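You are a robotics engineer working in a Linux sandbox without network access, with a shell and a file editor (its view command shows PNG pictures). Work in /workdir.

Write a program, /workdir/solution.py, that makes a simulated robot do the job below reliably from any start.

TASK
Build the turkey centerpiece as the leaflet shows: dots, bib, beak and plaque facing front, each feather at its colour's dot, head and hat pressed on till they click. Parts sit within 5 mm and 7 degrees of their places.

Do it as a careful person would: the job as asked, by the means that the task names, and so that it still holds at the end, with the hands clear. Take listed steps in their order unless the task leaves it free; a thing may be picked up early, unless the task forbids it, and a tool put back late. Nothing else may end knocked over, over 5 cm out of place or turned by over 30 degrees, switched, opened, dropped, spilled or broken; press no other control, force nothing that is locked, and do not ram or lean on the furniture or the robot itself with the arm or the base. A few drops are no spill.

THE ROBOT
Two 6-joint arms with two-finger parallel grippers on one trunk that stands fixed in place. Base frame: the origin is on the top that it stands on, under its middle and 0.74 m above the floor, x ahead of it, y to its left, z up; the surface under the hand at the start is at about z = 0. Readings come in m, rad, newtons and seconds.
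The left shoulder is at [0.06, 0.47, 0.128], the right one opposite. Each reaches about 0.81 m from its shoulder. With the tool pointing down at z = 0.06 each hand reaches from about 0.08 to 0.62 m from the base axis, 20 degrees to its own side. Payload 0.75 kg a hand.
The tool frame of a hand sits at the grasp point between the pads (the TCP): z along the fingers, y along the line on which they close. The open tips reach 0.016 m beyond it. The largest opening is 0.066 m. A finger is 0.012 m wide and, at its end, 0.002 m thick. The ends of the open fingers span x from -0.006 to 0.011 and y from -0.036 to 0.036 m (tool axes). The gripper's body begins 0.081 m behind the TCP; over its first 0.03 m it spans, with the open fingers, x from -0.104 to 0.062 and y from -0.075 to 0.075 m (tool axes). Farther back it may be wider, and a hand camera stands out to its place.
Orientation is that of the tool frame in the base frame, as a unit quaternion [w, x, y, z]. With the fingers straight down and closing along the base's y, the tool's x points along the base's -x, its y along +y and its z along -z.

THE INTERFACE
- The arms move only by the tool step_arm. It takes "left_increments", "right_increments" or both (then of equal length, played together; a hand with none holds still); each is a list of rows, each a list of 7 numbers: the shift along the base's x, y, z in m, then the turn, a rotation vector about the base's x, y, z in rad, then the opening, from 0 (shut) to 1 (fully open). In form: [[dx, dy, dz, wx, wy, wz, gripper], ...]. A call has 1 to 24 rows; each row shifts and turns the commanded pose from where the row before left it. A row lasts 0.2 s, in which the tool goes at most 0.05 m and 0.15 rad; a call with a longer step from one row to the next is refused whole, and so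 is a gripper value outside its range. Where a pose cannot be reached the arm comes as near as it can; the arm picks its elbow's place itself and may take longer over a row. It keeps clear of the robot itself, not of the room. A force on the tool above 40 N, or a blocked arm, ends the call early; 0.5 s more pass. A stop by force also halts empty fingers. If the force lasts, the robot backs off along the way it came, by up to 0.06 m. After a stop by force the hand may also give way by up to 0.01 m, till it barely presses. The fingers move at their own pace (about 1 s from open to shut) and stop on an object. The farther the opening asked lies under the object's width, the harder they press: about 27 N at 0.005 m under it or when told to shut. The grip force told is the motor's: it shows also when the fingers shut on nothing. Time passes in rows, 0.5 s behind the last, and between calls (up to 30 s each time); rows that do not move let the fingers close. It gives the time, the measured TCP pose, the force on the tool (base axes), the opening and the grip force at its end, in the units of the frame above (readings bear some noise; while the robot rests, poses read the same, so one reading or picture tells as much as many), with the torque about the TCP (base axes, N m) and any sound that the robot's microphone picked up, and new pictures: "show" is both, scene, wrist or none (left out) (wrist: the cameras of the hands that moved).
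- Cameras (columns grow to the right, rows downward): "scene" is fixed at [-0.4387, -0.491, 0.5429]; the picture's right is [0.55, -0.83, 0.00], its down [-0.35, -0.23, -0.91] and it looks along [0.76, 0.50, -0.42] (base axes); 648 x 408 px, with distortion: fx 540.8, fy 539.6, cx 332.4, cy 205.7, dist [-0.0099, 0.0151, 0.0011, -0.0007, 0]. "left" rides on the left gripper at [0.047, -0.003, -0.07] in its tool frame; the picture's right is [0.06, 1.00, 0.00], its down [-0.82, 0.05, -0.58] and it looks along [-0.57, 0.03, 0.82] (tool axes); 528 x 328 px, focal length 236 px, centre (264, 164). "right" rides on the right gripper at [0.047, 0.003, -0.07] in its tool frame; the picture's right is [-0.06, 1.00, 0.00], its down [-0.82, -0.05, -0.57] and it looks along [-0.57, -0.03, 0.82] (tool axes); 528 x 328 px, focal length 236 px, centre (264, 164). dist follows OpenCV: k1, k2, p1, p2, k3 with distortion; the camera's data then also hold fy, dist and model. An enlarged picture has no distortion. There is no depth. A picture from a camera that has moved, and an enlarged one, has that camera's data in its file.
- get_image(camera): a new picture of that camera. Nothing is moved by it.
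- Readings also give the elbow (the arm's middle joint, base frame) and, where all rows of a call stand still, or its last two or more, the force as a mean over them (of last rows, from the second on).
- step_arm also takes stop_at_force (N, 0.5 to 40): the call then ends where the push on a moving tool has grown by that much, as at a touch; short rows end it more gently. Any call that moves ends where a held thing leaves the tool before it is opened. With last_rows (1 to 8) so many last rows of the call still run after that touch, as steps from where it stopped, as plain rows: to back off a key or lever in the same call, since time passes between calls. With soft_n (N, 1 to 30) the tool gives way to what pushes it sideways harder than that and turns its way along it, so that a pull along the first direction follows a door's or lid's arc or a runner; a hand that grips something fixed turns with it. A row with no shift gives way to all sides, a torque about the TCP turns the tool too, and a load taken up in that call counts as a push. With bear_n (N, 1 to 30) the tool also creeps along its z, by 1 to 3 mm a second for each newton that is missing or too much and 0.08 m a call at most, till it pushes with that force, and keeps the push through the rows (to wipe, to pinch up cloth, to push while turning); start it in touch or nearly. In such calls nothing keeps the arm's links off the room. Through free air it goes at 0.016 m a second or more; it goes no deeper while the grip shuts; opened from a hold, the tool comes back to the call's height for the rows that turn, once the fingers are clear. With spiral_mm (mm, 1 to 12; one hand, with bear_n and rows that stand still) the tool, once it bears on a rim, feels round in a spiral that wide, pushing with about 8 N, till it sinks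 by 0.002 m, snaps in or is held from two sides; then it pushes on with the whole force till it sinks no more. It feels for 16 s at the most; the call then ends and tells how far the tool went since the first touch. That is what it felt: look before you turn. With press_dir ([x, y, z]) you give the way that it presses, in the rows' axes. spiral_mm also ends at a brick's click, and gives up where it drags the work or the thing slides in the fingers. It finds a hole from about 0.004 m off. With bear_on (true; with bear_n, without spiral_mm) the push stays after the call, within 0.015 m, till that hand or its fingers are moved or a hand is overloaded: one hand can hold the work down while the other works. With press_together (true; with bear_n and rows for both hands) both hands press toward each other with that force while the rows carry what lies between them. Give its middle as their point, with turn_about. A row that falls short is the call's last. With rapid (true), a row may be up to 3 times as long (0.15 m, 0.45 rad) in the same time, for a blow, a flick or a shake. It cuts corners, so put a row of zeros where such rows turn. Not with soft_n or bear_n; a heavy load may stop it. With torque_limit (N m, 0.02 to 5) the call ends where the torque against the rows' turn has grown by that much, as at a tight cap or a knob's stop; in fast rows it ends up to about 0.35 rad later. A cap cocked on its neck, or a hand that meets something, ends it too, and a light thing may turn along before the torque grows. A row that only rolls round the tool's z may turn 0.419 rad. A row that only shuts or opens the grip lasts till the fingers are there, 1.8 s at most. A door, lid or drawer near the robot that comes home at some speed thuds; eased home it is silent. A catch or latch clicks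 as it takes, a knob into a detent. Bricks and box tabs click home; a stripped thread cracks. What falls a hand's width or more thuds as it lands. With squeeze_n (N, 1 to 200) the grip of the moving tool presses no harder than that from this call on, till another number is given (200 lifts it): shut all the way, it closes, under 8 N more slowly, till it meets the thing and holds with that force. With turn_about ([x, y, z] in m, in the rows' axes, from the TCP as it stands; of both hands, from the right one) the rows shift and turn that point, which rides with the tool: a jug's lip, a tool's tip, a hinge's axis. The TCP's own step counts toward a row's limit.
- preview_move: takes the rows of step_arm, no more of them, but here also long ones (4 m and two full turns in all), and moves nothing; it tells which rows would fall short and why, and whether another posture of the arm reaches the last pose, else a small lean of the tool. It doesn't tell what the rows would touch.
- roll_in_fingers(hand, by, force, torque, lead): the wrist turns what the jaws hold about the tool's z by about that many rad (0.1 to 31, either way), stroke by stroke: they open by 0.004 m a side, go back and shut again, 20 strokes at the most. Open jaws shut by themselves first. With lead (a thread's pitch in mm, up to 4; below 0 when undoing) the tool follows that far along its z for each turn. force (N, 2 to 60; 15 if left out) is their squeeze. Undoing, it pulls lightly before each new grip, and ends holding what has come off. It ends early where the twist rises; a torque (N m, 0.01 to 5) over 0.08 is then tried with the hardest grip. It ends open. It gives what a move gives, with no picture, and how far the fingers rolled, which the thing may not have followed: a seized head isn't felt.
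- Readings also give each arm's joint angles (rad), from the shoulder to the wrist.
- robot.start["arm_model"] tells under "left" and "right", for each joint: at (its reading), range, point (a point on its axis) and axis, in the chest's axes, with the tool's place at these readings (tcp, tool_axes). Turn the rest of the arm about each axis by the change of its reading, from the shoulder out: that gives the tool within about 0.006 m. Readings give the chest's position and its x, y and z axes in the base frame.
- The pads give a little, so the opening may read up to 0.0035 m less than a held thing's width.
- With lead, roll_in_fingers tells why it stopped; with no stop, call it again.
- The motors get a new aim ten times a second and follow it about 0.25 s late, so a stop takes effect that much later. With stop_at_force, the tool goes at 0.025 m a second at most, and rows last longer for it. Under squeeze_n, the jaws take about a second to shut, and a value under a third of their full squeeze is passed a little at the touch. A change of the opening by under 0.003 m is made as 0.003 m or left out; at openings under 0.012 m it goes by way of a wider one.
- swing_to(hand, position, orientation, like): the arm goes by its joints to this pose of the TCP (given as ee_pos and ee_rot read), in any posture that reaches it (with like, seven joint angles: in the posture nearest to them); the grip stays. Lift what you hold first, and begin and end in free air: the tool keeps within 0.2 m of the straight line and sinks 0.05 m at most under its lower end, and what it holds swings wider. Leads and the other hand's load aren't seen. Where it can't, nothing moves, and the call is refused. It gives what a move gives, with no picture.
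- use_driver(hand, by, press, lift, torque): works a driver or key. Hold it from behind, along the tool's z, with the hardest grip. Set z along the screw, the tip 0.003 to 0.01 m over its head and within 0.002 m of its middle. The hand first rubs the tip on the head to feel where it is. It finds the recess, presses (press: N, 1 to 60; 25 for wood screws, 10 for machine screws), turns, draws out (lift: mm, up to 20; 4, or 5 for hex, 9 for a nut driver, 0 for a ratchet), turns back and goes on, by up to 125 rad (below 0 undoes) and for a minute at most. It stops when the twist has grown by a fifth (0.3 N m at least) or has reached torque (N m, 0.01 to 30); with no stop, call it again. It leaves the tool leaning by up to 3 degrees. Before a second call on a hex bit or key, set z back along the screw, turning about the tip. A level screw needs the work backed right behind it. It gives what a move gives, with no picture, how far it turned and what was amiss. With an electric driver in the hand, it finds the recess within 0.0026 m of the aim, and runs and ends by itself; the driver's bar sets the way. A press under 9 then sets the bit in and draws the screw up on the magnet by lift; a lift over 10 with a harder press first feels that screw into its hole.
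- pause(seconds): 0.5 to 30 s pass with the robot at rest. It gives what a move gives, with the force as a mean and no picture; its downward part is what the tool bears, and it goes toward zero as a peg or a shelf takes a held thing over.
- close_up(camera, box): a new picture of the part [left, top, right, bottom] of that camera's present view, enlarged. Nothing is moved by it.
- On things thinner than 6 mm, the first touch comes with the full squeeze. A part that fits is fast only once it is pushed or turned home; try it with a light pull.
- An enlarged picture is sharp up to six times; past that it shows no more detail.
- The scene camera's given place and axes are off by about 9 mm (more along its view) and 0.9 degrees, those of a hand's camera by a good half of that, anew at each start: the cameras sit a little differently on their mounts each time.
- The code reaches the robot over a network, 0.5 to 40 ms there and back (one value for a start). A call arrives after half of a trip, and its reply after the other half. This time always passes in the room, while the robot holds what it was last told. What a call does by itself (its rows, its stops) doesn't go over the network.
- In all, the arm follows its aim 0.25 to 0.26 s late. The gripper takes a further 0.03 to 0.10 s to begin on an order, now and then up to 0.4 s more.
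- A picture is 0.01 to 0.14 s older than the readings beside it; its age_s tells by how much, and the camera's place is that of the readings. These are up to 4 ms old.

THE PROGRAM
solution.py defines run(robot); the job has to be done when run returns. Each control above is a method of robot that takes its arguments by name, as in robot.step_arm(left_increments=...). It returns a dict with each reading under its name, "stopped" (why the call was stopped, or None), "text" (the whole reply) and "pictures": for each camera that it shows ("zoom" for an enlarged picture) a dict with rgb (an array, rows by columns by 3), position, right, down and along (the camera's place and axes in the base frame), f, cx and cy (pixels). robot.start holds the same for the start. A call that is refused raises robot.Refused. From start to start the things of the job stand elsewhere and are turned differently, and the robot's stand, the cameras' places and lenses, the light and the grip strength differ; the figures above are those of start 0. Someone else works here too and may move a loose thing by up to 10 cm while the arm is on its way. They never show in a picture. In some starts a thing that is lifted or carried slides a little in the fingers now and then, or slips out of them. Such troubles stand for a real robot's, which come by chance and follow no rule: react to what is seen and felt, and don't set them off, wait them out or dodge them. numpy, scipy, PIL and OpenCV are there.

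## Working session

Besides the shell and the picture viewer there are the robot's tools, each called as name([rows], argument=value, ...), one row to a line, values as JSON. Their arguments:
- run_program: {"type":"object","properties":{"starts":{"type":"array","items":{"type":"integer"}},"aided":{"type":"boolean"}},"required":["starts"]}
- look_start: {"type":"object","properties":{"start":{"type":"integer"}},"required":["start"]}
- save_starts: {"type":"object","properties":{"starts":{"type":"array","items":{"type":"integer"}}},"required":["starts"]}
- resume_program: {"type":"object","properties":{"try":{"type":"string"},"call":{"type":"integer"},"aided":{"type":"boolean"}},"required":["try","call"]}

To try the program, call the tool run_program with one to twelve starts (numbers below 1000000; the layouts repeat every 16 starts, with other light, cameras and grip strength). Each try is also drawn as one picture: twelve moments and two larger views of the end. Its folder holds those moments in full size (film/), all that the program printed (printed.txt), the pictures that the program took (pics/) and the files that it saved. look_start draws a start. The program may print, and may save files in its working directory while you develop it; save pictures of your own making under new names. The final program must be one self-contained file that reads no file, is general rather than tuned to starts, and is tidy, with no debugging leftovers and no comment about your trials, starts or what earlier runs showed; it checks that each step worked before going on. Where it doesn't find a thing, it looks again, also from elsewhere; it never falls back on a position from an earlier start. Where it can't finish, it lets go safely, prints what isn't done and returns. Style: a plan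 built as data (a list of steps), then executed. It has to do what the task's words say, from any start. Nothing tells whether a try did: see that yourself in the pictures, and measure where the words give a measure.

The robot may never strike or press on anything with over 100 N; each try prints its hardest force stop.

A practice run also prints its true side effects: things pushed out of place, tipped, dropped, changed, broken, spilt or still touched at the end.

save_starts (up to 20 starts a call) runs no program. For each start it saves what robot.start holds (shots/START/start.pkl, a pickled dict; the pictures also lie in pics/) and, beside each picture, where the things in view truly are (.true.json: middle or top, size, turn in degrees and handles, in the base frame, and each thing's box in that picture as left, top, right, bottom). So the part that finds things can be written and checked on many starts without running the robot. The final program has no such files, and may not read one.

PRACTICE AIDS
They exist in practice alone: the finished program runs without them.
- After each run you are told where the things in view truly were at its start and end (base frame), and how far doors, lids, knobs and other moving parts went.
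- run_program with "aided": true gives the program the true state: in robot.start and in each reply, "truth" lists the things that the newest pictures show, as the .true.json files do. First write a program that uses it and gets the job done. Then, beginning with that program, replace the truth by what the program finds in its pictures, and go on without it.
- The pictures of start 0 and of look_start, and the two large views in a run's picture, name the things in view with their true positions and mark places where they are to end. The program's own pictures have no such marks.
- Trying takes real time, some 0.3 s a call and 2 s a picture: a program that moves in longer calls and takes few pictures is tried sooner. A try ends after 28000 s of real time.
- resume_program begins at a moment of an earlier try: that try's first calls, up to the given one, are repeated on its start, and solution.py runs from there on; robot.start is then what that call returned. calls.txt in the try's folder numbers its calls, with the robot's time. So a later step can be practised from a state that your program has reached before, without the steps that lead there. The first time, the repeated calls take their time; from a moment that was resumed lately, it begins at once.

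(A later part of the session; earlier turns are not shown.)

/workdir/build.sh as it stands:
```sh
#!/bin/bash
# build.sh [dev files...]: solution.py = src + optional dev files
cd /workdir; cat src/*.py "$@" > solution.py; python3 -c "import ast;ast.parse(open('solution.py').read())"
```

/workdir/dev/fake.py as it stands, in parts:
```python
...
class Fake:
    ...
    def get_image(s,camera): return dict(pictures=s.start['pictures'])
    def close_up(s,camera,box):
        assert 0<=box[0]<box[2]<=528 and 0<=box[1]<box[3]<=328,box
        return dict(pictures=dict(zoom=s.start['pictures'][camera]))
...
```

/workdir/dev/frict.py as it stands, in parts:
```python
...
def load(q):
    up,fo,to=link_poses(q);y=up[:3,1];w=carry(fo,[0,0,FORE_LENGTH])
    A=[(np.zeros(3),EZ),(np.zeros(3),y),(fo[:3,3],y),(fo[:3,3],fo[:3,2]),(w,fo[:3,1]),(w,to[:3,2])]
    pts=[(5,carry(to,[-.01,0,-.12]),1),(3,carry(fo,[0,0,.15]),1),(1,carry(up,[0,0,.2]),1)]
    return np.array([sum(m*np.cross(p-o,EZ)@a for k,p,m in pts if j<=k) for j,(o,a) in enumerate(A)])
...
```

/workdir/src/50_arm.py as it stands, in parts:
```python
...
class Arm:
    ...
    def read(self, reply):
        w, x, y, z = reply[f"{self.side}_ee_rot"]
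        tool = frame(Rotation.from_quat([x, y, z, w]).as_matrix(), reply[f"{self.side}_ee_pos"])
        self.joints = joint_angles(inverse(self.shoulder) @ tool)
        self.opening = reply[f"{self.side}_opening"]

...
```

```bash
cd /workdir && cat src/76_seating.py src/70_grips.py src/77_pressing.py
```

```text
# ---------------------------------------------------------------- putting a held part into its seat

@dataclass
class Seat:
    """A part's pose on its base, how deep it goes in, and in how many turns it looks the same.
    foot gives the half sizes of a sharp-edged foot; a part without one has a lead-in of its own."""
    part: str
    base: str
    pose: np.ndarray
    depth: float
    turns: int = 1
    foot: tuple = ()
    clicks: bool = False

    def goals(self, room):
        goal = room.things[self.base].pose @ self.pose
        return [goal @ turn(EZ, 2 * np.pi * k / self.turns) for k in range(self.turns)]

    def nearest_goal(self, room):
        return min(self.goals(room), key=lambda goal: apart(goal, room.things[self.part].pose)[1])

    def miss(self, room):
        """The step from the seat to the part, in the seat's axes."""
        return offset(np.eye(4), inverse(self.nearest_goal(room)) @ room.things[self.part].pose)

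    def holds(self, room):
        """Whether the part is all the way in the seat, and straight."""
        miss = self.miss(room)
        angles = miss[3:5] if self.turns > 2 else miss[3:]
        return np.linalg.norm(miss[:2]) < 4.5 * MM and miss[2] < 3.5 * MM and np.linalg.norm(angles) < 6.5 * DEG

    def is_entered(self, room):
        """Whether the part is at least part of the way in."""
        miss = self.miss(room)
        return (room.things[self.part].base is room.things[self.base] and np.linalg.norm(miss[:2]) < 4.5 * MM
                and miss[2] < self.depth + 2 * MM and np.linalg.norm(miss[3:5]) < 15 * DEG)

    def bears(self, room):
        """Whether the part is in the seat, or, if it has yet to click, rests on its peg."""
        return self.is_entered(room) and (self.clicks or self.holds(room))


FAN = Seat("fan", "plinth", shift(0, 56 * MM, 21 * MM), 11 * MM, foot=(66, 9.3))
FEATHERS = [Seat(f"{colour} feather", "fan", fan_spoke(colour) @ shift(z=43 * MM), 23 * MM, turns=2)
            for colour in ("yellow", "green", "orange", "red", "purple", "teal", "pink")]
BODY = Seat("body", "plinth", shift(0, -2 * MM, 21 * MM), 11 * MM, foot=(20, 14))
HEAD = Seat("head", "body", shift(z=84 * MM), 7 * MM, clicks=True)
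HAT = Seat("hat", "head", shift(z=35.7 * MM), 7 * MM, turns=24, clicks=True)
PLAQUE = Seat("plaque", "plinth", shift(0, -60 * MM, 21 * MM), 11 * MM, foot=(60, 6))
SEATS = [FAN, *FEATHERS, BODY, HEAD, HAT, PLAQUE]
TWIST_IN_GRIP = {"feather": 0.7, "head": 5, "hat": 5}  # degrees; a flat blade lies true between the pads


def entry(seat, signs):
    """A part's poses, seen from its seat: those that lead up to the rim, and those within it.
    A sharp foot dips one corner in, slantwise, finds the two walls there, and then comes upright."""
    if not seat.foot:
        inside = seat.depth - (3 if seat.clicks else 7) * MM
        return [shift(z=seat.depth + height * MM) for height in (12, 8, 4)], [shift(z=inside)]
    foot = np.array(seat.foot) * MM
    lean, press = np.minimum(np.arcsin(2 * MM / foot + 0.028), 15 * DEG), 1.2 * MM + foot / 60
    tilted = turn(EY, signs[0] * lean[0]) @ turn(EX, -signs[1] * lean[1]) @ shift(*(-foot * signs))
    poses = [shift(*(signs * (foot + np.minimum(-foot * np.sin(lean) - height, press))), seat.depth + height) @ tilted
             for height in np.array([11, 7, 3, -5.5]) * MM]
    return poses[:3], [poses[3], shift(*(signs * press), seat.depth - 5.5 * MM), shift(*(signs * press), 1 * MM)]


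def track_plinth(room, arm, doubt=4 * MM):
    """Follows the plinth, which slides a little when a part is pushed into it. Tells whether it was seen."""
    plinth = room.things["plinth"]
    view = room.look(arm, carry(plinth.pose, plinth.shape.points), 15 + doubt / MM)
    cov = shaky(view, plinth.pose, 1 * MM, 0.3 * DEG) + spread([doubt, doubt, 0], [0, 0, doubt / 0.11])
    found = room.sight(view, plinth, cov)
    if found.support > 0.45:
        plinth.put(level(nudge(plinth.pose, cov @ np.linalg.solve(cov + found.noise, offset(plinth.pose, found.pose)))))
    return found.support > 0.45


def confirm_plinth(room, arm):
    """Follows the plinth over a longer way, and gives it up for lost if it isn't seen."""
    if not track_plinth(room, arm, 10 * MM):
        room.things["plinth"].forget()
        raise Setback("the plinth is not where it was")


class Seating:
    """One arm fits the part that it holds into a slot while the other watches."""

    def __init__(self, room, arm, seat, goal):
        self.room, self.arm, self.watcher, self.seat = room, arm, arm.partner, seat
        self.part, self.base = room.things[seat.part], room.things[seat.base]
        self.local = inverse(self.base.pose) @ goal
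        self.hover = self.above = self.within = self.posts = None

    @property
    def goal(self):
        return self.base.pose @ self.local

    @property
    def miss(self):
        """Where the part is, seen from its seat."""
        return (inverse(self.goal) @ self.part.pose)[:3, 3]

    def tool_for(self, pose):
        return self.goal @ pose @ inverse(self.part.local)

    def draw_near(self):
        """Chooses the way into the seat and the places to watch from, and brings the part over the seat."""
        room, arm, seat = self.room, self.arm, self.seat
        corners = itertools.product((-1, 1), repeat=2) if seat.foot else [(1, 1)]
        ways = [entry(seat, np.array(signs)) for signs in corners]
        options = [(arm, arm.hold, [self.tool_for(pose) for pose in above + within], above, within)
                   for above, within in ways]
        easiest = max(options, key=lambda option: min(map(arm.ease, option[2])))
        tools, self.above, self.within = (best_of(room, self.part, options) or easiest)[2:]
        self.hover = self.above.pop(0)
        self.posts = watch_posts(room, arm, self.base, self.goal @ self.hover,
                                 [tools[0], tools[3], *way_in(self.tool_for(np.eye(4)))])
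        bring(room, arm, self.tool_for(shift(z=8 * MM) @ self.hover))
        arm.glide(self.tool_for(self.hover))

    def line_up(self, slide, twist, pivot):
        """Measures the part against its base from two sides and from the hand that holds it, given how far
        it may have slid, twisted and pivoted between the pads. Tells whether it was seen well enough."""
        to_part = lever(self.part.pose[:3, 3] - self.arm.pose[:3, 3])
        cov = spread(slide, twist) + to_part @ spread(0, [0, pivot, 0], self.arm.pose[:3, :3]) @ to_part.T
        gauge = Gauge(self.room, self.part, self.base, cov)
        for post in sorted(self.posts, key=lambda joints: travel(joints, self.watcher.joints)):
            self.room.peer(self.watcher, post)
            gauge.look(self.watcher)
        gauge.look(self.arm)
        return gauge.doubt < 1.5 * MM

    def insert(self):
        """Leads the part past the rim and pushes it down; tells whether it got there."""
        for pose in self.above:
            self.arm.glide(self.tool_for(pose))
        for pose in self.within:
            self.arm.glide(self.tool_for(pose), 2.5 * MM, touching=True)
        if self.miss[2] < self.seat.depth - 3 * MM:
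            self.push_home()
        return self.miss[2] < self.seat.depth / 2 and np.linalg.norm(self.miss[:2]) < 10 * MM

    def push_home(self):
        """Pushes the part down its slot, and rocks it all round if it sticks."""
        for beyond in (2, 5, 8):
            aside, height = np.clip(self.miss[:2], -2 * MM, 2 * MM), self.miss[2]
            self.arm.glide(self.tool_for(shift(*aside, -beyond * MM)), 2.5 * MM, touching=True)
            if self.miss[2] < 1.5 * MM or height - 0.7 * MM < self.miss[2] < 3 * MM:
                return
        if self.miss[2] > 3 * MM:
            rock(self.arm, self.goal @ shift(z=-5 * MM), 3 * DEG)
            self.arm.glide(self.tool_for(shift(z=-2 * MM)), 2.5 * MM, touching=True)

    def back_off(self):
        way_out = self.goal[:3, 2] * (self.hover[2, 3] - self.miss[2])
        self.arm.glide(shift(*way_out) @ self.arm.pose, 4 * MM, touching=True)
        self.arm.glide(self.tool_for(self.hover))
        track_plinth(self.room, self.watcher)

    def fit_part(self):
        """Lines the part up and puts it in; backs off and measures again if it catches on the rim."""
        self.draw_near()
        for failures in range(3):
            if not self.arm.grips:
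                raise Setback(f"the {self.part.name} has slipped out of the fingers")
            if self.line_up(3 * MM, TWIST_IN_GRIP.get(self.part.kind, 2) * DEG, (4 if failures else 2) * DEG):
                if self.insert():
                    return
                self.back_off()
            else:
                confirm_plinth(self.room, self.watcher)
        for seat in SEATS:
            if seat.part == self.base.name:
                examine(self.room, seat, self.watcher)
        raise Setback(f"the {self.part.name} does not go into its place")


def bear_down(room, arm, tool):
    """Pushes down at a tool pose, ever harder, till something clicks or gives way; tells whether it clicked."""
    clicks = room.line.clicks
    for push in range(4, 37, 4):
        arm.follow([arm.reach(tool)], touching=True, push=push)
        miss = offset(tool, arm.pose)
        if room.line.clicks > clicks or np.linalg.norm(miss[:2]) > 6 * MM or miss[2] < -5 * MM:
            break
    arm.follow([arm.joints], touching=True)
    return room.line.clicks > clicks


class PegSeating(Seating):
    """The same for a part that goes on a peg."""

    def sight_base(self, pose):
        view = self.room.look(self.watcher, carry(pose, self.base.shape.points), 20)
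        cov = shaky(view, pose, 0.5 * MM, 0.2 * DEG) + spread([1 * MM, 1 * MM, 4 * MM], 1 * DEG)
        return self.room.sight(view, self.base, cov, pose)

    def base_follows(self):
        """Gives the part a tug too short to pull its base out of the plinth, and tells whether that rises too."""
        self.room.peer(self.watcher, self.posts[-1])
        before = self.sight_base(self.base.pose)
        self.arm.glide(shift(z=6 * MM) @ self.arm.pose, 2.5 * MM, touching=True)
        after = self.sight_base(before.pose)
        sight_line = unit(self.base.middle - (self.watcher.pose @ self.watcher.mount)[:3, 3])
        upward = EZ - sight_line[2] * sight_line
        rise = (carry(after.pose, self.base.shape.centre) - carry(before.pose, self.base.shape.centre)) @ upward
        return rise / upward[2] > 1.5 * MM and after.support > max(0.5, before.support - 0.1)

    def engage(self):
        """Sets the part on with a light push; tells whether the peg has entered its hole."""
        arm, depth, clicks = self.arm, self.seat.depth, self.room.line.clicks
        arm.glide(self.tool_for(shift(z=depth + 6 * MM)))
        arm.settle(self.tool_for(shift(z=depth + 2.5 * MM)), tries=6)
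        inside = self.tool_for(self.within[0])
        for push in (1, 3, 6):
            arm.glide(inside, 2.5 * MM, touching=True, push=push)
        arm.follow([arm.joints], touching=True, push=1)
        if self.room.line.clicks > clicks or self.miss[2] < depth - 3.5 * MM:
            return True
        self.line_up(1.5 * MM, 2 * DEG, 2 * DEG)
        if self.miss[2] + 0.4 * np.linalg.norm(self.miss[:2]) < depth + 0.3 * MM:
            return True
        return self.base_follows()

    def insert(self):
        clicks = self.room.line.clicks
        engaged = self.engage()
        if engaged and self.room.line.clicks == clicks:
            self.arm.glide(self.tool_for(self.within[0]), 2.5 * MM, touching=True, push=2)
            bear_down(self.room, self.arm, self.tool_for(np.eye(4)))
        self.part.clicked = self.room.line.clicks > clicks
        return engaged


def examine(room, seat, arm=None, enough=None):
    """Measures a part that stands free against its base, from ever new sides, till it is seen to be right.
    The first look is from where the given arm is."""
    part, base = room.things[seat.part], room.things[seat.base]
    gauge, tried = Gauge(room, part, base, spread(2.5 * MM, np.array([3, 3, 10 if seat.clicks else 3]) * DEG)), []
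    for _ in range(5):
        gauge.look(arm or go_and_see(room, part, part.pose, tried, (30, 42, 55), bool(part.shape.tells)))
        arm, sure = None, gauge.seen and (seat.turns > 2 or gauge.cov[5, 5] < (2.5 * DEG) ** 2)
        if gauge.looks > 2 or sure and (enough or seat.holds)(room):
            break
    if not gauge.seen:
        part.forget()
        raise Setback(f"the {part.name} is gone from its place")


def mount(room, seat):
    """Carries a part to its seat, fits it, lets go, and makes sure that it sits there."""
    part, base = room.things[seat.part], room.things[seat.base]
    place_plinth(room)
    if part.clicked or seat.bears(room):
        return
    if seat.is_entered(room) and room.setbacks % 2:
        arm, grip = hold_in_place(room, part, GRIPS[part.kind])
        take(room, arm, part, grip)
        seating = Seating(room, arm, seat, seat.nearest_goal(room))
        seating.push_home()
    else:
        arm, goal = pick_up(room, part, seat.goals(room), seat.depth)
        seating = (PegSeating if seat.clicks else Seating)(room, arm, seat, goal)
        seating.fit_part()
    height = np.clip(seating.miss[2], 0, 6 * MM) if seat.clicks and not part.clicked else 0
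    let_go(arm, base)
    part.put(seating.goal @ shift(z=height), base)
    track_plinth(room, arm.partner)
    examine(room, seat, arm.partner, seat.bears)
    if not seat.bears(room):
        raise Setback(f"the {part.name} does not sit right")
    if not seat.clicks:
        part.put(seat.nearest_goal(room), base)


# ---------------------------------------------------------------- where to hold a part

ALL_ROUND = range(0, 360, 15)
FACES = (90, 270)
HEAD_FLATS = (15, 165, 195, 345)  # the head has twelve sides, and rolls in a grip on its corners
FINGER_ROOM = 8 * MM


@dataclass
class Grip:
    """The tool's pose in a part's frame, the part's width there, and how much this hold is to be shunned."""
    pose: np.ndarray
    width: float
    fault: float

    @property
    def gape(self):
        return min(self.width + 2 * FINGER_ROOM, WIDE_OPEN)


def pinches(point, width, azimuths, lean, overlap, fault=0.0):
    """Grips that close level on a point, the fingers leaning by up to so many degrees
    and their tips reaching overlap beyond it. Lengths are in millimetres."""
    grips = []
    for azimuth, angle in itertools.product(azimuths, range(-lean, lean + 1, 10)):
        across = bearing(azimuth * DEG, 0)
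        along = carry(turn(across, angle * DEG), -EZ)
        pose = pointing(along, across, np.array(point) * MM) @ shift(-3 * MM, 0, (overlap - 16) * MM)
        grips.append(Grip(pose, width * MM, fault + (angle / 90) ** 2))
    return grips


GRIPS = {
    "plinth": pinches((0, 29.2, 28), 33.5, FACES, 20, 4) + pinches((0, -35, 28), 37, FACES, 20, 4, 0.3),
    "fan": pinches((0, 0, 62), 18.6, FACES, 40, 12),
    "feather": pinches((0, 0, 88), 7.1, FACES, 50, 12),
    "body": pinches((0, 0, 39), 52, ALL_ROUND, 50, 11),
    "head": pinches((0, 0, 16), 37, HEAD_FLATS, 50, 8),
    "hat": pinches((0, 0, 15), 25.3, ALL_ROUND, 50, 6),
    "plaque": [grip for x in (-45, -30, 0, 30, 45) for grip in pinches((x, 0, 27), 12, FACES, 50, 6, abs(x) / 150)],
}


def stand_off(tool):
    """Where the tool waits before it goes in, and after it has let go."""
    return shift(z=15 * MM) @ tool @ shift(z=-47 * MM)


def way_in(tool):
    return [stand_off(tool), tool @ shift(z=-22 * MM), tool]


def lift_height(thing):
    return (45 if thing.kind == "feather" else 30) * MM


def best_of(room, thing, options):
    """The best option that the arm can reach with room to spare, or None.
    An option is (arm, grip, the tool poses that it takes, ...)."""
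    obstacles, ranked, best = Obstacles(room.standing([thing])), [], (-np.inf, None)
    for option in options:
        arm, grip, tools = option[:3]
        postures = (arm.joints_for(tool, 0.03) for tool in tools)
        postures = list(itertools.takewhile(lambda joints: joints is not None, postures))
        if len(postures) == len(tools):
            ranked.append((4 * min(0.25, *map(leeway, postures)) - grip.fault + room.whim(), postures, option))
    for merit, postures, option in sorted(ranked, key=lambda entry: -entry[0]):
        if merit + 1 <= best[0]:
            break
        gap = 12 * MM
        for joints in postures:
            if gap > 2.5 * MM:
                gap = min(gap, option[0].margins(joints, obstacles, option[1].gape)[0])
        if gap > 2.5 * MM and merit + gap / (12 * MM) > best[0]:
            best = merit + gap / (12 * MM), option
    return best[1]


def hold_in_place(room, thing, grips):
    """The arm and the grip with which best to take hold of a thing that is to stay where it is."""
    option = best_of(room, thing, [(arm, grip, way_in(thing.pose @ grip.pose)) for arm in room.arms for grip in grips])
    if option is None:
        raise Setback(f"no hand can get at the {thing.name}")
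    return option[:2]


def ways_to_carry(room, thing, start, goals, depth):
    """Options for taking a thing at one pose and setting it down at any of the goals, so deep."""
    for arm, grip in itertools.product(room.arms, GRIPS[thing.kind]):
        taking = [start @ shift(z=lift_height(thing)) @ grip.pose, *way_in(start @ grip.pose)]
        if all(arm.joints_for(tool, 0.03) is not None for tool in taking):
            for goal in goals:
                above = goal @ shift(z=depth + 20 * MM) @ grip.pose
                yield arm, grip, [above, *way_in(goal @ grip.pose), *taking], goal


# ---------------------------------------------------------------- pressing a part on till it clicks

def upright_grips(height, width, overlap):
    """Holds on a part's axis with which to press from straight above."""
    return [replace(grip, fault=30 * grip.fault) for grip in pinches((0, 0, height), width, ALL_ROUND, 10, overlap)]


def turn_straight(room, seat, arm, grip, press):
    """Takes hold of a part that is on its peg, sets it straight, and if need be presses it home."""
    part, height = room.things[seat.part], seat.miss(room)[2]
    take(room, arm, part, grip)
    try:
        miss = seat.miss(room)
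        arm.glide(part.pose @ nudge(np.eye(4), np.r_[0, 0, 0, -miss[3:]]) @ grip.pose, touching=True)
        part.clicked = part.clicked or press and bear_down(room, arm, shift(z=-height) @ arm.pose)
    finally:
        let_go(arm, room.things[seat.base])
    part.put(seat.nearest_goal(room) @ shift(z=0 if part.clicked else height), part.base)


def press_head(room, seat):
    """Turns the head by its cheeks till the beak is to the front, and presses it home by its peg."""
    head = room.things[seat.part]

    def straight(_):
        return np.linalg.norm(seat.miss(room)[3:]) < 4 * DEG

    mount(room, seat)
    for rounds in range(5):
        if head.clicked and seat.holds(room) and (straight(room) or rounds > 2):
            return
        twist = abs(seat.miss(room)[5]) > 3 * DEG and (head.clicked or rounds < 2)
        arm, grip = hold_in_place(room, head, GRIPS["head"] if twist else upright_grips(39, 5, 2.3))
        turn_straight(room, seat, arm, grip, press=not twist)
        examine(room, seat, enough=straight)
        head.clicked = head.clicked or not twist and seat.miss(room)[2] < 1.5 * MM
    raise Setback("the head does not click home with its beak to the front")


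def press_hat(room, seat):
    """Presses on the hat's crown with shut fingers."""
    hat, crown = room.things[seat.part], room.things[seat.part].shape.points[:, 2].max()
    mount(room, seat)
    if not (hat.clicked and seat.holds(room)):
        arm, grip = hold_in_place(room, hat, upright_grips(crown / MM, -16, -1))
        approach(room, arm, hat, grip.pose, 0)
        arm.settle(shift(z=3 * MM) @ hat.pose @ grip.pose)
        hat.clicked = bear_down(room, arm, shift(z=-2 * MM) @ hat.pose @ grip.pose) or hat.clicked
        draw_back(arm)
        examine(room, seat)
        hat.clicked = hat.clicked or room.setbacks > 0 and seat.miss(room)[2] < 0.7 * MM
    if not (hat.clicked and seat.holds(room)):
        raise Setback("the hat does not click home")
```

```bash
cd /workdir && ./build.sh dev/hooks.py dev/full.py && wc -l solution.py
```

```text
2449 solution.py
```

run_program(starts=[1002], aided=true)

```text
start 1002: the program ran to its end; ended at 1397 s after 633 calls; force stops 0; side effects: none; picture: runs/037_start1002/film.png
truly, at the start (base frame, m): turkey plinth middle [0.299, -0.017, 0.016], turned 54.0 degrees; tail fan middle [0.505, -0.274, 0.041], turned -109.0 degrees; purple feather middle [0.271, 0.317, 0.066], turned -64.0 degrees; red feather middle [0.203, 0.25, 0.066], turned -64.0 degrees; orange feather middle [0.149, 0.361, 0.066], turned -64.0 degrees; yellow feather middle [0.298, 0.261, 0.066], turned -64.0 degrees; green feather middle [0.231, 0.194, 0.066], turned -64.0 degrees; teal feather middle [0.243, 0.373, 0.066], turned -64.0 degrees; pink feather middle [0.176, 0.305, 0.066], turned -64.0 degrees; turkey body middle [0.078, -0.308, 0.045], turned 72.0 degrees; thanks plaque middle [0.298, -0.366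, 0.018], turned -82.0 degrees; turkey head middle [0.372, -0.34, 0.021], turned -174.0 degrees; pilgrim hat middle [0.346, -0.526, 0.014], turned -58.0 degrees; feather holder middle [0.23, 0.297, 0.013], turned -64.0 degrees; turkey leaflet middle [0.567, 0.354, 0.133], turned -87.0 degrees
truly, at the end (base frame, m): turkey plinth middle [0.302, 0.05, 0.016], turned 31.0 degrees; tail fan middle [0.273, 0.098, 0.062], turned 31.0 degrees; purple feather middle [0.196, 0.051, 0.087], turned -149.0 degrees; red feather middle [0.215, 0.063, 0.115], turned -149.0 degrees; orange feather middle [0.241, 0.079, 0.133], turned 31.0 degrees; yellow feather middle [0.275, 0.099, 0.14], turned 31.0 degrees; green feather middle [0.305, 0.117, 0.133], turned 31.0 degrees; teal feather middle [0.332, 0.133, 0.115], turned 31.0 degrees; pink feather middle [0.351, 0.145, 0.087], turned -149.0 degrees; turkey body middle [0.303, 0.049, 0.066], turned 31.0 degrees; thanks plaque middle [0.333, -0.001, 0.039], turned 31.0 degrees; turkey head middle [0.306, 0.045, 0.126], turned 31.0 degrees; pilgrim hat middle [0.303, 0.049, 0.154], turned -104.0 degrees; turkey leaflet middle [0.567, 0.354, 0.133], turned -87.0 degrees; feather holder middle [0.229, 0.298, 0.013], turned -64.0 degrees
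The turkey is built.
OK fan 0.2/0/0 yel 2.2/0/3 gre 2.1/0/3 ora 2.3/0/3 red 2.1/0/3 pur 2.1/0/3 tea 2.6/0/3 pin 2.5/0/3 bod 1.1/0/0 hea 1.0/0/0 hat 0.7/0/0 pla 0.4/0/0
```

View /workdir/runs/036_start1002/film/10_1072s.png

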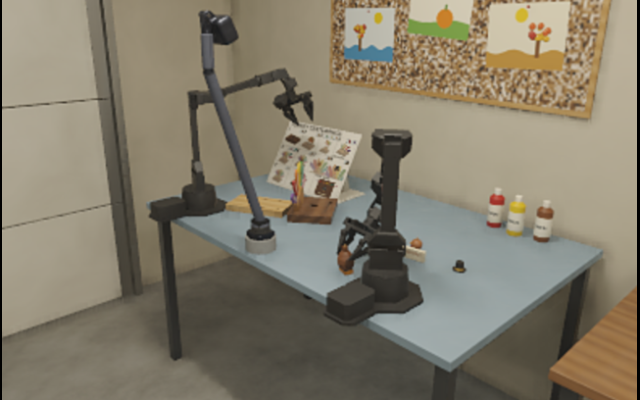

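```bash
cd /workdir && cat > solution.py <<'EOF'
import pickle
def run(robot):
    s = robot.start
    for k, v in s.items():
        if k not in ('pictures', 'arm_model', 'truth'): print(k, v)
    for t in s.get('truth', []) or []:
        if 'body' in t['name']: print(t)
    for cam in ('scene', 'right', 'left'):
        r = robot.get_image(camera=cam)
        for t in r.get('truth', []) or []:
            if 'body' in t['name']: print(cam, t)
    r = robot.close_up(camera='scene', box=[330, 150, 600, 320])
EOF
```

```text
(no output)
```

resume_program(try="036_start1002", call=480, aided=true)

```text
start 1002: the program ran to its end; ended at 1072 s after 4 calls; force stops 1, the hardest at 40 N; side effects: tk body is still touched; picture: runs/038_start1002/film.png
truly, at the start (base frame, m): turkey plinth middle [0.299, -0.017, 0.016], turned 54.0 degrees; tail fan middle [0.505, -0.274, 0.041], turned -109.0 degrees; purple feather middle [0.271, 0.317, 0.066], turned -64.0 degrees; red feather middle [0.203, 0.25, 0.066], turned -64.0 degrees; orange feather middle [0.149, 0.361, 0.066], turned -64.0 degrees; yellow feather middle [0.298, 0.261, 0.066], turned -64.0 degrees; green feather middle [0.231, 0.194, 0.066], turned -64.0 degrees; teal feather middle [0.243, 0.373, 0.066], turned -64.0 degrees; pink feather middle [0.176, 0.305, 0.066], turned -64.0 degrees; turkey body middle [0.078, -0.308, 0.045], turned 72.0 degrees; thanks plaque middle [0.298, -0.366, 0.018], turned -82.0 degrees; turkey head middle [0.372, -0.34, 0.021], turned -174.0 degrees; pilgrim hat middle [0.346, -0.526, 0.014], turned -58.0 degrees; feather holder middle [0.23, 0.297, 0.013], turned -64.0 degrees; turkey leaflet middle [0.567, 0.354, 0.133], turned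 -87.0 degrees
truly, at the end (base frame, m): turkey plinth middle [0.345, 0.123, 0.016], turned 39.0 degrees; tail fan middle [0.31, 0.167, 0.062], turned 39.0 degrees; purple feather middle [0.239, 0.11, 0.087], turned -141.0 degrees; red feather middle [0.256, 0.124, 0.115], turned -141.0 degrees; orange feather middle [0.28, 0.143, 0.133], turned 39.0 degrees; yellow feather middle [0.312, 0.168, 0.14], turned 39.0 degrees; green feather middle [0.339, 0.19, 0.133], turned 39.0 degrees; teal feather middle [0.362, 0.21, 0.115], turned 39.0 degrees; pink feather middle [0.38, 0.224, 0.087], turned -141.0 degrees; turkey body middle [0.077, -0.307, 0.046], turned 70.0 degrees; thanks plaque middle [0.298, -0.366, 0.018], turned -82.0 degrees; turkey head middle [0.372, -0.34, 0.021], turned -174.0 degrees; pilgrim hat middle [0.346, -0.526, 0.014], turned -58.0 degrees; turkey leaflet middle [0.567, 0.354, 0.133], turned -87.0 degrees; feather holder middle [0.229, 0.301, 0.013], turned -63.0 degrees
: 1071.4
left_ee_pos: [0.4483, 0.2967, 0.3215]
left_ee_rot: [0.15, 0.968, 0.156, 0.124]
left_ft_force: [0.4, 1.4, -0.7]
left_torque: [-0.02, 0.01, -0.08]
left_opening: 0.066
left_grasp_force: 0.0
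left_joint angles: [0.356, 0.014, 0.0, 1.292, 0.134, 1.468, -2.454]
left_elbow: [0.1192, 0.448, 0.427]
right_ee_pos: [0.0814, -0.306, 0.0644]
right_ee_rot: [-0.41, 0.03, 0.911, 0.038]
right_ft_force: [0.5, 1.4, 0.2]
right_torque: [0.03, -0.06, -0.05]
right_opening: 0.0482
right_grasp_force: 32.1
right_joint angles: [0.707, -0.073, 0.0, 2.545, 0.604, 1.365, 0.428]
right_elbow: [0.0888, -0.446, 0.4321]
right joints allow a turn about the tool's z of: [2.618, -3.491]
chest position: [-0.0, 0.0001, 0.1282]
chest axes: [[1.0, 0.0, 0.0], [0.0, 1.0, 0.0], [0.0, 0.0, 1.0]]
stops so far: 1, the hardest at 40 N
stopped in row 4 (right hand): the force on the tool passed its limit at 40 N (the readings are from after the stop); the commanded pose is now the measured one
t 1071.4
left_ee_pos [0.4483, 0.2967, 0.3215]
left_ee_rot [0.15, 0.968, 0.156, 0.124]
left_ft_force [0.4, 1.4, -0.7]
left_torque [-0.02, 0.01, -0.08]
left_opening 0.066
left_grasp_force 0.0
left_joint angles [0.356, 0.014, 0.0, 1.292, 0.134, 1.468, -2.454]
left_elbow [0.1192, 0.448, 0.427]
right_ee_pos [0.0814, -0.306, 0.0644]
right_ee_rot [-0.41, 0.03, 0.911, 0.038]
right_ft_force [0.5, 1.4, 0.2]
right_torque [0.03, -0.06, -0.05]
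right_opening 0.0482
right_grasp_force 32.1
right_joint angles [0.707, -0.073, 0.0, 2.545, 0.604, 1.365, 0.428]
right_elbow [0.0888, -0.446, 0.4321]
right joints allow a turn about the tool's z of [2.618, -3.491]
chest position [-0.0, 0.0001, 0.1282]
chest axes [[1.0, 0.0, 0.0], [0.0, 1.0, 0.0], [0.0, 0.0, 1.0]]
stops so far 1, the hardest at 40 N
stopped in row 4 (right hand) the force on the tool passed its limit at 40 N (the readings are from after the stop); the commanded pose is now the measured one
{'name': 'turkey body', 'centre': [0.077, -0.307, 0.046], 'size': [0.056, 0.05, 0.091], 'yaw': 70.0, 'tilt': 4, 'foot_top_z': [-0.001, 0.094]}
scene {'name': 'turkey body', 'centre': [0.077, -0.307, 0.046], 'size': [0.056, 0.05, 0.091], 'yaw': 70.0, 'tilt': 4, 'foot_top_z': [-0.001, 0.094]}
right {'name': 'turkey body', 'centre': [0.077, -0.307, 0.046], 'size': [0.056, 0.05, 0.091], 'yaw': 70.0, 'tilt': 4, 'foot_top_z': [-0.001, 0.094]}
left {'name': 'turkey body', 'centre': [0.077, -0.307, 0.046], 'size': [0.056, 0.05, 0.091], 'yaw': 70.0, 'tilt': 4, 'foot_top_z': [-0.001, 0.094]}
```

```bash
cd /workdir && grep -n -A22 "== stand the body" runs/037_start1002/dev.txt | cut -c1-200; python3 - <<'EOF'
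import pickle,re
log,truth=pickle.load(open('/workdir/runs/037_start1002/log.pkl','rb'))
txt=open('/workdir/runs/037_start1002/dev.txt').read()
n=int(re.search(r'\[(\d+)\]  took body',txt).group(1))
for i in range(n-8,n+4):
    c,a,r=log[i]
    if 'right_ee_pos' in r: print(i+1,c,r['right_ee_pos'],r['right_ee_rot'],r['right_ft_force'],r['right_opening'],r['right_joint angles'])
s=pickle.load(open('/workdir/shots/10/start.pkl','rb'))
print(s['arm_model']['right']['range'])
EOF
ls runs/038_start1002/pics
```

```text
118:[431] == stand the body in the plinth t 967 cpu 46
119-[436]    recheck sup 0.64 [1.1 0.7 0.1 0.1 0.1 0. ] lean 0.2/0
120-[438]    recheck sup 0.66 [ 0.2  0.1  0.5 -0.1  0.   0.1] lean 0.2/0
121-[442]  took body right lean 40 op 53.8
122-[446]  bring body n 53 z 49 tilt 0
123-[451]    cmp l sup 0.87 0.84 [-2.  -0.6  0.5 -0.4 -1.1  0.6] 
124-[454]    cmp l sup 0.95 0.87 [ 2.1  0.6  1.  -0.2  0.3 -0.3] 
125-[455]    cmp r sup 0.99 0.76 [-0.3  0.   0.   0.1  0.4 -0. ] 
126-[461]  insert body IN [ 0.  -0.1  2.7  0.1 -0.3 -0.4] body [303, 48, 68] y30.0 t0
127-[465]    plinth sup 0.93 [1.4 0.1 0.1]
128-[466]    cmp l sup 0.94 0.87 [ 2.1 -0.8  0.5 -0.4 -0.2 -0.9] 
129-[466]  examine body [ 2.1 -0.8  0.5 -0.4 -0.2 -0.9] body [304, 49, 66] y31.0 t0
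130-[466] == set the head on t 1046 cpu 49
131-[473]    recheck sup 0.85 [-1.5  0.5  0.4 -0.   0.1 -0.1] lean 0.1/0
132-[475]    recheck sup 0.93 [ 0.3 -0.   0.2 -0.1  0.2  0.1] lean 0.3/0
133-[478]  took head right lean 20 op 35.6
134-[481]  bring head n 43 z 50 tilt 0
135-[485]    cmp l sup 0.84 0.85 [ 1.1  0.7 -0.1 -0.7  0.1 -0. ] 
136-[488]    cmp l sup 0.86 0.92 [-0.3 -0.  -0.2  0.4 -0.3 -0.1] 
137-[489]    cmp r sup 0.93 0.80 [-0.1 -0.1 -0.   0.1  0.3  0.1] 
138-[489]    lined True [ 0.  -0.2 18.9] head [306, 44, 145] y31.0 t0 body [304, 49, 66] y31.0 t0
139-[502]    cmp l sup 0.84 0.93 [ 0.5  1.3  0.1  0.1 -0.2  0. ] 
140-[505]    cmp l sup 0.80 0.83 [ 0.5 -0.5 -1.1 -0.2  0.2 -0. ] 
435 step_arm [0.1191, -0.3067, 0.094] [-0.347, 0.037, 0.937, 0.012] [0.7, -0.1, -0.3] 0.066 [0.684, -0.162, 0.0, 2.41, 0.466, 1.466, 0.572]
437 step_arm [0.0999, -0.3069, 0.0595] [-0.354, 0.034, 0.935, 0.012] [-1.1, -2.0, -0.2] 0.066 [0.728, -0.096, 0.0, 2.508, 0.513, 1.319, 0.517]
439 step_arm [0.0844, -0.3052, 0.0435] [-0.354, 0.035, 0.934, 0.012] [-0.5, -0.9, 2.4] 0.066 [0.782, -0.07, 0.0, 2.56, 0.559, 1.234, 0.506]
440 step_arm [0.0841, -0.3057, 0.0432] [-0.351, 0.034, 0.936, 0.015] [-0.7, -1.5, 0.9] 0.066 [0.782, -0.079, 0.0, 2.566, 0.559, 1.229, 0.504]
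441 step_arm [0.0838, -0.3064, 0.0429] [-0.356, 0.034, 0.934, 0.011] [1.8, 1.7, -2.8] 0.066 [0.778, -0.066, 0.0, 2.562, 0.557, 1.234, 0.503]
442 step_arm [0.084, -0.3065, 0.0428] [-0.355, 0.034, 0.934, 0.011] [-1.4, -1.1, -0.8] 0.0538 [0.778, -0.066, 0.0, 2.562, 0.555, 1.234, 0.503]
443 step_arm [0.0845, -0.3061, 0.0722] [-0.354, 0.035, 0.935, 0.012] [2.0, 1.4, -2.5] 0.0538 [0.78, -0.171, 0.0, 2.525, 0.536, 1.349, 0.579]
444 step_arm [0.2067, -0.1368, 0.093] [-0.348, 0.177, 0.918, 0.064] [-4.2, -5.4, -0.5] 0.0538 [0.812, 0.272, 0.0, 1.854, 0.674, 1.388, 0.937]
445 step_arm [0.2951, 0.0235, 0.0969] [-0.341, 0.308, 0.875, 0.152] [-4.7, -3.7, 1.6] 0.0538 [0.871, 0.67, 0.0, 1.187, 0.792, 1.326, 1.328]
446 step_arm [0.3088, 0.0506, 0.1003] [-0.356, 0.308, 0.854, 0.22] [-3.9, -4.8, -1.2] 0.0538 [0.864, 0.712, 0.0, 1.15, 0.911, 1.241, 1.255]
[[-3.05433, 3.05433], [-1.81514, 1.22173], [0.0, 0.0], [0.03491, 3.10669], [-3.05433, 3.05433], [-1.8326, 2.19911], [-3.05433, 3.05433]]
536_scene.json
536_scene.png
537_right.json
537_right.png
538_left.json
538_left.png
539_zoom.json
539_zoom.png
```

```bash
cd /workdir && cat src/74_aligning.py src/64_search.py
```

```text
# ---------------------------------------------------------------- lining a held part up with its place

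def watch_posts(room, arm, base, hover, tools):
    """Two postures from which the other arm sees the held part at hover and its base from different sides,
    the clearer view last. They leave room for the working arm at the given tool poses."""
    watcher, thing, spot = arm.partner, arm.held, hover[:3, 3]
    working = [arm.parts(arm.reach(tool)) + [(thing.shape, tool @ thing.local)] for tool in tools]
    hiders = arm.parts(arm.reach(hover @ inverse(thing.local))) + room.standing([thing, base])
    marks = carry(hover, thing.shape.skin), carry(base.pose, base.shape.skin)
    marks = np.vstack([room.random.choice(points[cdist(points, [spot])[:, 0] < 70 * MM], 60) for points in marks])
    postures = room.viewpoints(watcher, spot, (0.22, 0.29), (22, 34, 46, 58))
    rated = []
    for joints in room.clear_postures(watcher, postures, itertools.chain(*working), 0.1):
        view = room.bare_view(watcher, joints)
        away = view.camera[:3, 3] - spot
        shown = in_sight(view, marks, hiders + view.arms[:1]).reshape(2, -1).mean(1).prod()
        slant = 1 - abs(unit(away)[2] - 0.55) - 0.4 * (unit(away) @ hover[:3, 0]) ** 4
        ease = 1 + 0.3 * min(leeway(joints), 0.3) - 0.1 * travel(watcher.joints, joints) + room.whim()
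        rated.append((joints, unit(away), shown ** 1.4 * slant * ease / np.sqrt(np.linalg.norm(away))))
    if not rated:
        raise Setback(f"the {watcher.side} arm finds no place to watch from")
    postures, ways, merits = map(np.array, zip(*rated))
    pairs = np.outer(merits, merits) * (0.1 + np.sqrt(np.maximum(1 - (ways @ ways.T) ** 2, 0)))
    chosen = sorted(np.unravel_index(pairs.argmax(), pairs.shape), key=lambda index: merits[index])
    return postures[chosen]


class Gauge:
    """Narrows down a part's pose, at first known to within cov, by pictures that show it along with its base."""

    def __init__(self, room, part, base, cov):
        self.room, self.part, self.base, self.cov = room, part, base, cov
        self.looks = self.glimpses = 0

    @property
    def seen(self):
        return self.looks > 0 or self.glimpses > 1

    @property
    def doubt(self):
        """The standard deviation of the part's place, in the level direction that is least well known."""
        return np.sqrt(np.linalg.eigvalsh(self.cov[:2, :2]).max()) if self.looks else np.inf

    def look(self, arm):
        """Takes one picture into account, and counts it if it shows both."""
        room, part, base = self.room, self.part, self.base
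        near = carry(base.pose, base.shape.skin)
        near = near[cdist(near, [part.pose[:3, 3]])[:, 0] < part.shape.radius + 45 * MM]
        view = room.look(arm, np.r_[carry(part.pose, part.shape.points), near])
        doubt = shaky(view, base.pose, 1.5 * MM, 0.4 * DEG) + spread(1 * MM, 0.5 * DEG)
        anchor = room.sight(view, base, doubt)
        if anchor.support < 0.4:
            anchor = Fit(base.pose, 2 * doubt, doubt)
        seen_base, to_part = anchor.pose @ inverse(base.pose), lever(part.pose[:3, 3] - base.pose[:3, 3])
        depth = np.r_[part.pose[:3, 3] - view.camera[:3, 3], 0, 0, 0] * 0.012
        noise = to_part @ anchor.cov @ to_part.T + np.outer(depth, depth) + spread(0.25 * MM, 0.3 * DEG)
        found = room.sight(view, part, 1.5 * (self.cov + noise) + spread(0.8 * MM, 0.6 * DEG), seen_base @ part.pose)
        if found.support < 0.7:
            wide = self.cov + spread(4 * MM, 5 * DEG)
            farther = room.sight(view, part, wide + noise, seen_base @ part.pose)
            if farther.support > max(found.support + 0.12, 0.65):
                found, self.cov = farther, wide
        if found.support > 0.45:
            gain = self.cov @ np.linalg.inv(self.cov + noise + found.noise)
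            part.put(nudge(part.pose, gain @ offset(part.pose, inverse(seen_base) @ found.pose)), part.base)
            self.cov = self.cov - gain @ self.cov
            self.looks += anchor.support > 0 and found.support > 0.6
            self.glimpses += anchor.support > 0


# ---------------------------------------------------------------- finding things

TURNS_TO_TRY = {"plinth": 2, "fan": 2, "plaque": 2, "body": 72, "head": 72}


def upright(place, angle, height=1 * MM):
    """Covariance of the pose of a thing that stands on the table."""
    return spread([place, place, height], [0.4 * DEG, 0.4 * DEG, angle])


def leaning(feather, place):
    """Covariance of the pose of a feather that stands in a slot."""
    to_foot = lever(-SLOT_MIDDLE * feather.pose[:3, 2])
    return to_foot @ spread(place, np.array([4, 4, 1]) * DEG, feather.pose[:3, :3]) @ to_foot.T


def refit(room, view, thing, cov):
    """Corrects a known thing's pose by a view; tells whether it was seen."""
    found = room.sight(view, thing, cov)
    if found.support > 0.55:
        thing.put(found.pose, thing.base)
    return found.support > 0.55


def paint_map(room, view, thing):
    """For every other pixel: 1 where it looks like the thing, -1 where not, 0 where something known is in the way."""
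    tones, coarse = tone(view.colours(pixel_grid(view, 2), 0.8)), pixel_grid(view, 6)
    like = np.max([likeness(tones, solid.paint) for solid in thing.shape.solids if solid.paint != "any"], axis=0)
    like = like / (like + likeness(tones, "table") + 0.2)
    gaps = np.ones((2 * int(30 * thing.shape.radius) + 1,) * 2, np.uint8)
    like = cv2.morphologyEx(like, cv2.MORPH_CLOSE, gaps)
    if thing.kind == "leaflet":
        printed = cv2.morphologyEx(tones[..., 0], cv2.MORPH_BLACKHAT, np.ones((7, 7), np.uint8)) / 0.15
        like *= cv2.morphologyEx(np.clip(printed - 0.5, 0, 1), cv2.MORPH_CLOSE, gaps)
    depth = trace(view, coarse.reshape(-1, 2), room.standing([thing]) + view.arms)[0].reshape(coarse.shape[:2])
    hidden = cv2.dilate(cv2.resize(np.isfinite(depth).astype(np.uint8), like.shape[::-1]), np.ones((5, 5), np.uint8))
    return np.where(hidden, 0, 2.5 * like - 1)


def covered(view, chart, points):
    """The paint map's values at each row of points, weighted by the area of the picture that each stands for."""
    pixels, depth = view.project(points)
    x, y = np.moveaxis(pixels - pixels.mean(1, keepdims=True), -1, 0)
    area = np.sqrt(np.maximum(x.var(1) * y.var(1) - (x * y).mean(1) ** 2, 0))
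    share = np.maximum(depth, 0.1) ** -3
    share *= np.minimum(area, 8000)[:, None] / 100 / share.mean(1, keepdims=True)
    return share * cv2.remap(chart, (pixels / 2 - 0.5).astype(np.float32), None, cv2.INTER_LINEAR)


def spot(room, views, thing, allowed):
    """The pose on the table at which the thing covers most of its own colours in the views, or None.
    allowed tells which of an array of places come into question. A leaflet is taken to face the robot."""
    shape, maps = thing.shape, [paint_map(room, view, thing) for view in views]

    def scores(trials):
        places = (trials[:, :1] + 1j * trials[:, 1:2]) + np.exp(1j * trials[:, 2:]) * (shape.probes[:, :2] @ [1, 1j])
        points = np.stack(np.broadcast_arrays(places.real, places.imag, shape.probes[:, 2]), -1)
        values = np.hstack([covered(view, chart, points) for view, chart in zip(views, maps)])
        readable = (thing.kind != "leaflet") | (np.sin(trials[:, 2] - np.arctan2(trials[:, 1], trials[:, 0])) < -0.3)
        return np.where(allowed(trials[:, :2]) & readable, values.sum(1) / (abs(values).sum(1) + 10) ** 0.3, -1)

    seeds = np.vstack([view.table_points(pixel_grid(view, 2)[chart > 0.2], shape.centre[2])
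                       for view, chart in zip(views, maps)])
    seeds = seeds[allowed(seeds[:, :2])]
    if len(seeds) < 10:
        return None
    for width, count in ((1, 4000), (0.6, 2000), (0.3, 1000), (0.12, 700), (0.05, 500)):
        scatter = np.array([shape.radius / 3, shape.radius / 3, 3 * width]) * width
        trials = seeds[room.random.integers(len(seeds), size=count)] + room.random.normal(size=(count, 3)) * scatter
        merits = scores(trials)
        seeds = trials[np.argsort(-merits)[:count // 40]]
    return shift(*seeds[0, :2]) @ turn(EZ, seeds[0, 2]) if merits.max() > 2 else None


def survey(room):
    """Whole pictures from above that between them show all of the table; other ones at each call."""
    places = box(range(40, 700, 40), range(-560, 580, 40), (20,))
    wanted, views = np.ones(len(places)), []

    def clarity(view):
        return in_sight(view, places, view.arms) / (1 + (cdist(places, [view.camera[:3, 3]])[:, 0] / 0.55) ** 6)

    for arm in room.free_arms:
        room.park(arm.partner)
        side = np.sign(arm.shoulder[1, 3])
        postures = [joints for target in box((200, 450), (100 * side, 420 * side), (0,))
                    for joints in room.viewpoints(arm, target, (0.43,), (65, 80))]
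        postures = room.clear_postures(arm, room.random.permutation(postures), arm.partner.parts())
        postures = list(itertools.islice(postures, 80))
        shown = np.array([clarity(room.bare_view(arm, joints)) for joints in postures])
        for _ in range(4):
            best = (shown @ wanted / (1 + 0.3 * travel(arm.joints, postures))).argmax()
            room.peer(arm, postures[best])
            views.append(room.look(arm))
            wanted *= 1 - 0.7 * shown[best]
    return views


def go_and_see(room, thing, pose, tried, elevations=(45, 58, 72), frontal=False):
    """Takes a free hand to where its camera shows a thing at this pose well, and returns that arm.
    It shuns the directions in tried, and adds the new one."""
    middle, marks, reach = carry(pose, thing.shape.centre), carry(pose, thing.shape.probes), 0.2 + thing.shape.radius
    flat = thing.kind in ("fan", "plaque", "holder", "feather")
    others, ranked, best = room.standing(room.load_of(thing)), [], (-np.inf,)
    for arm in room.free_arms:
        for joints in room.viewpoints(arm, middle, (reach, reach + 0.06, reach + 0.12), elevations):
            away = (arm.tool_at(joints) @ arm.mount)[:3, 3] - middle
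            facing = -unit(away) @ pose[:3, 1]
            merit = (2 * facing if frontal else flat * abs(facing)) - 2 * np.linalg.norm(away) + room.whim()
            merit -= 0.3 * travel(arm.joints, joints) + sum(np.exp(4 * (unit(away) @ way - 1)) for way in tried)
            ranked.append((merit, arm, joints, unit(away)))
    obstacles = {arm: Obstacles([*others, (thing.shape, pose), *arm.partner.parts(arm.partner.rest)])
                 for arm in room.arms}
    for merit, arm, joints, way in sorted(ranked, key=lambda entry: -entry[0]):
        if merit > best[0] and arm.is_clear(joints, obstacles[arm], room.floor):
            view = room.bare_view(arm, joints)
            merit -= 2 * np.mean(~in_sight(view, marks, others + view.arms[:3]))
            best = max(best, (merit, arm, joints, way), key=lambda entry: entry[0])
    if len(best) == 1:
        raise Setback(f"no hand can get a view of the {thing.name}")
    _, arm, joints, way = best
    tried.append(way)
    room.park(arm.partner)
    room.peer(arm, joints)
    return arm


def recognise(room, view, thing, guess):
    """The best fit of a standing thing to a whole view, anywhere near the guess; None if nothing there is like it."""
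    rough = spot(room, [view], thing, lambda places: cdist(places, [guess[:2, 3]])[:, 0] < 0.13)
    if rough is None:
        return None
    doubt = upright(2 * MM + thing.shape.radius / 12, 8 * DEG)
    doubt += shaky(view, rough, 1 * MM, (0.4 if room.calibrated else 3) * DEG)
    fits = [fit(view, thing.shape, rough @ turn(EZ, angle * DEG), doubt, room.scenery([thing]))
            for angle in ((0, -15, 15, 90) if thing.kind in ("plinth", "holder", "leaflet") else (0,))]
    return max(fits, key=lambda found: found.support)


def identify(room, thing, guess):
    """Has a close look at where a thing seems to be. Tells whether it is there, and if so puts it down as known."""
    turns, readable = TURNS_TO_TRY.get(thing.kind, 1), thing.kind == "leaflet"
    tried, unsure = [], 0
    while len(tried) < 2 + min(unsure, 3):
        arm = go_and_see(room, thing, guess, tried, frontal=readable)
        found = recognise(room, room.look(arm), thing, guess)
        if found is None:
            return False
        view = room.look(arm, carry(found.pose, thing.shape.points), 20)
        found = room.sight(view, thing, upright(2 * MM, 2 * DEG) + shaky(view, guess, 0, 0.3 * DEG), found.pose)
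        sure = True
        if len(room.load_of(thing)) > 1:
            found.pose = min(found.pose, found.pose @ turn(EZ, np.pi), key=lambda pose: apart(pose, thing.last_seen)[1])
        elif turns > 1:
            pose, sure = face_front(view, thing.shape, found.pose, room.scenery([thing]), turns)
            found = room.sight(view, thing, upright(2 * MM, (10 if turns > 2 else 2) * DEG), pose)
        if sure and found.support > (0.85 if readable else 0.6):
            thing.put(level(found.pose))
            return True
        if found.support > 0.45:
            guess, unsure = level(found.pose), unsure + 1
    return False


def find(room, thing, views):
    """Finds a thing near where it last was, or else in the views of the whole table, which it renews if need be."""
    if thing.last_seen is not None and identify(room, thing, level(thing.last_seen)):
        return
    refuted = [(9, 9)]
    for _ in range(2):
        views[:] = views or survey(room)
        for _ in range(4):
            guess = spot(room, views, thing, lambda places: on_table(places) & (cdist(places, refuted).min(1) > 0.08))
            if guess is None:
                break
            if identify(room, thing, guess):
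                return
            refuted.append(guess[:2, 3])
        views.clear()
    raise Setback(f"the {thing.name} is nowhere to be seen")


def find_feathers(room, feathers):
    """Finds which slot of the holder each of the feathers stands in, and how it leans."""
    holder, tried = room.things["holder"], []
    blade = box((-7, 0, 7), (0,), range(50, 105, 9))
    while feathers:
        if len(tried) == 4:
            holder.forget()
            raise Setback(f"the {feathers[0].name} is not in the holder")
        arm = go_and_see(room, holder, holder.pose, tried, (50, 60))
        view = room.look(arm, carry(holder.pose, box((-120, 120), (-65, 65), (0, 125))))
        doubt = (1.5 if refit(room, view, holder, upright(3 * MM, 1 * DEG, 2 * MM)) else 3) * MM
        options = []
        for pose in (holder.pose, holder.pose @ turn(EZ, np.pi)):
            slots = [pose @ shift(x, y, 6 * MM) for x, y in HOLDER_SLOTS]
            tones = tone(view.colours(view.project(np.array([carry(slot, blade) for slot in slots]))[0]))
            match = np.array([likeness(tones, feather.shape.solids[0].paint).mean(1) for feather in feathers])
            places = linear_sum_assignment(-match)[1]
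            options.append((match[range(len(feathers)), places].sum(), [slots[place] for place in places]))
        for feather, slot in zip(feathers, max(options, key=lambda option: option[0])[1]):
            feather.put(slot, holder)
        for feather in feathers:
            if not refit(room, view, feather, leaning(feather, doubt)):
                feather.forget()
        feathers = [feather for feather in feathers if not feather.known]


def find_missing(room):
    """Finds all that isn't known, the big things first."""
    views = []
    for thing in room.things.values():
        if thing.local is None and thing.kind != "feather":
            find(room, thing, views)
        if thing.kind == "holder":
            feathers = [room.things[f"{colour} feather"] for colour in COLOURS]
            find_feathers(room, [feather for feather in feathers if feather.local is None])


def calibrate(room):
    """Learns how each arm's readings err, from looks at its own fingers and at the plinth."""
    plinth, sightings = room.things["plinth"], []
    for arm in room.arms:
        room.rise(arm)
    for arm in room.arms:
        room.park(arm.partner)
        postures = room.viewpoints(arm, np.array([0.3, 0.15 * np.sign(arm.shoulder[1, 3]), 0]), (0.42,), (75,))
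        room.go(arm, min(room.clear_postures(arm, postures, arm.partner.parts()), key=lambda q: travel(q, arm.joints)))
        room.look(arm)
        sightings += sight_fingers(room, arm)
    adjust(room, sightings)
    find(room, plinth, [])
    for arm in sorted(room.arms, key=lambda arm: -travel(arm.joints, arm.rest)):
        room.park(arm.partner)
        sight_plinth(room, arm, sightings)
    if np.percentile(abs(adjust(room, sightings)), 90) > 3:
        plinth.forget()
        raise Setback("the looks at the plinth do not agree")
    room.calibrated = True
```

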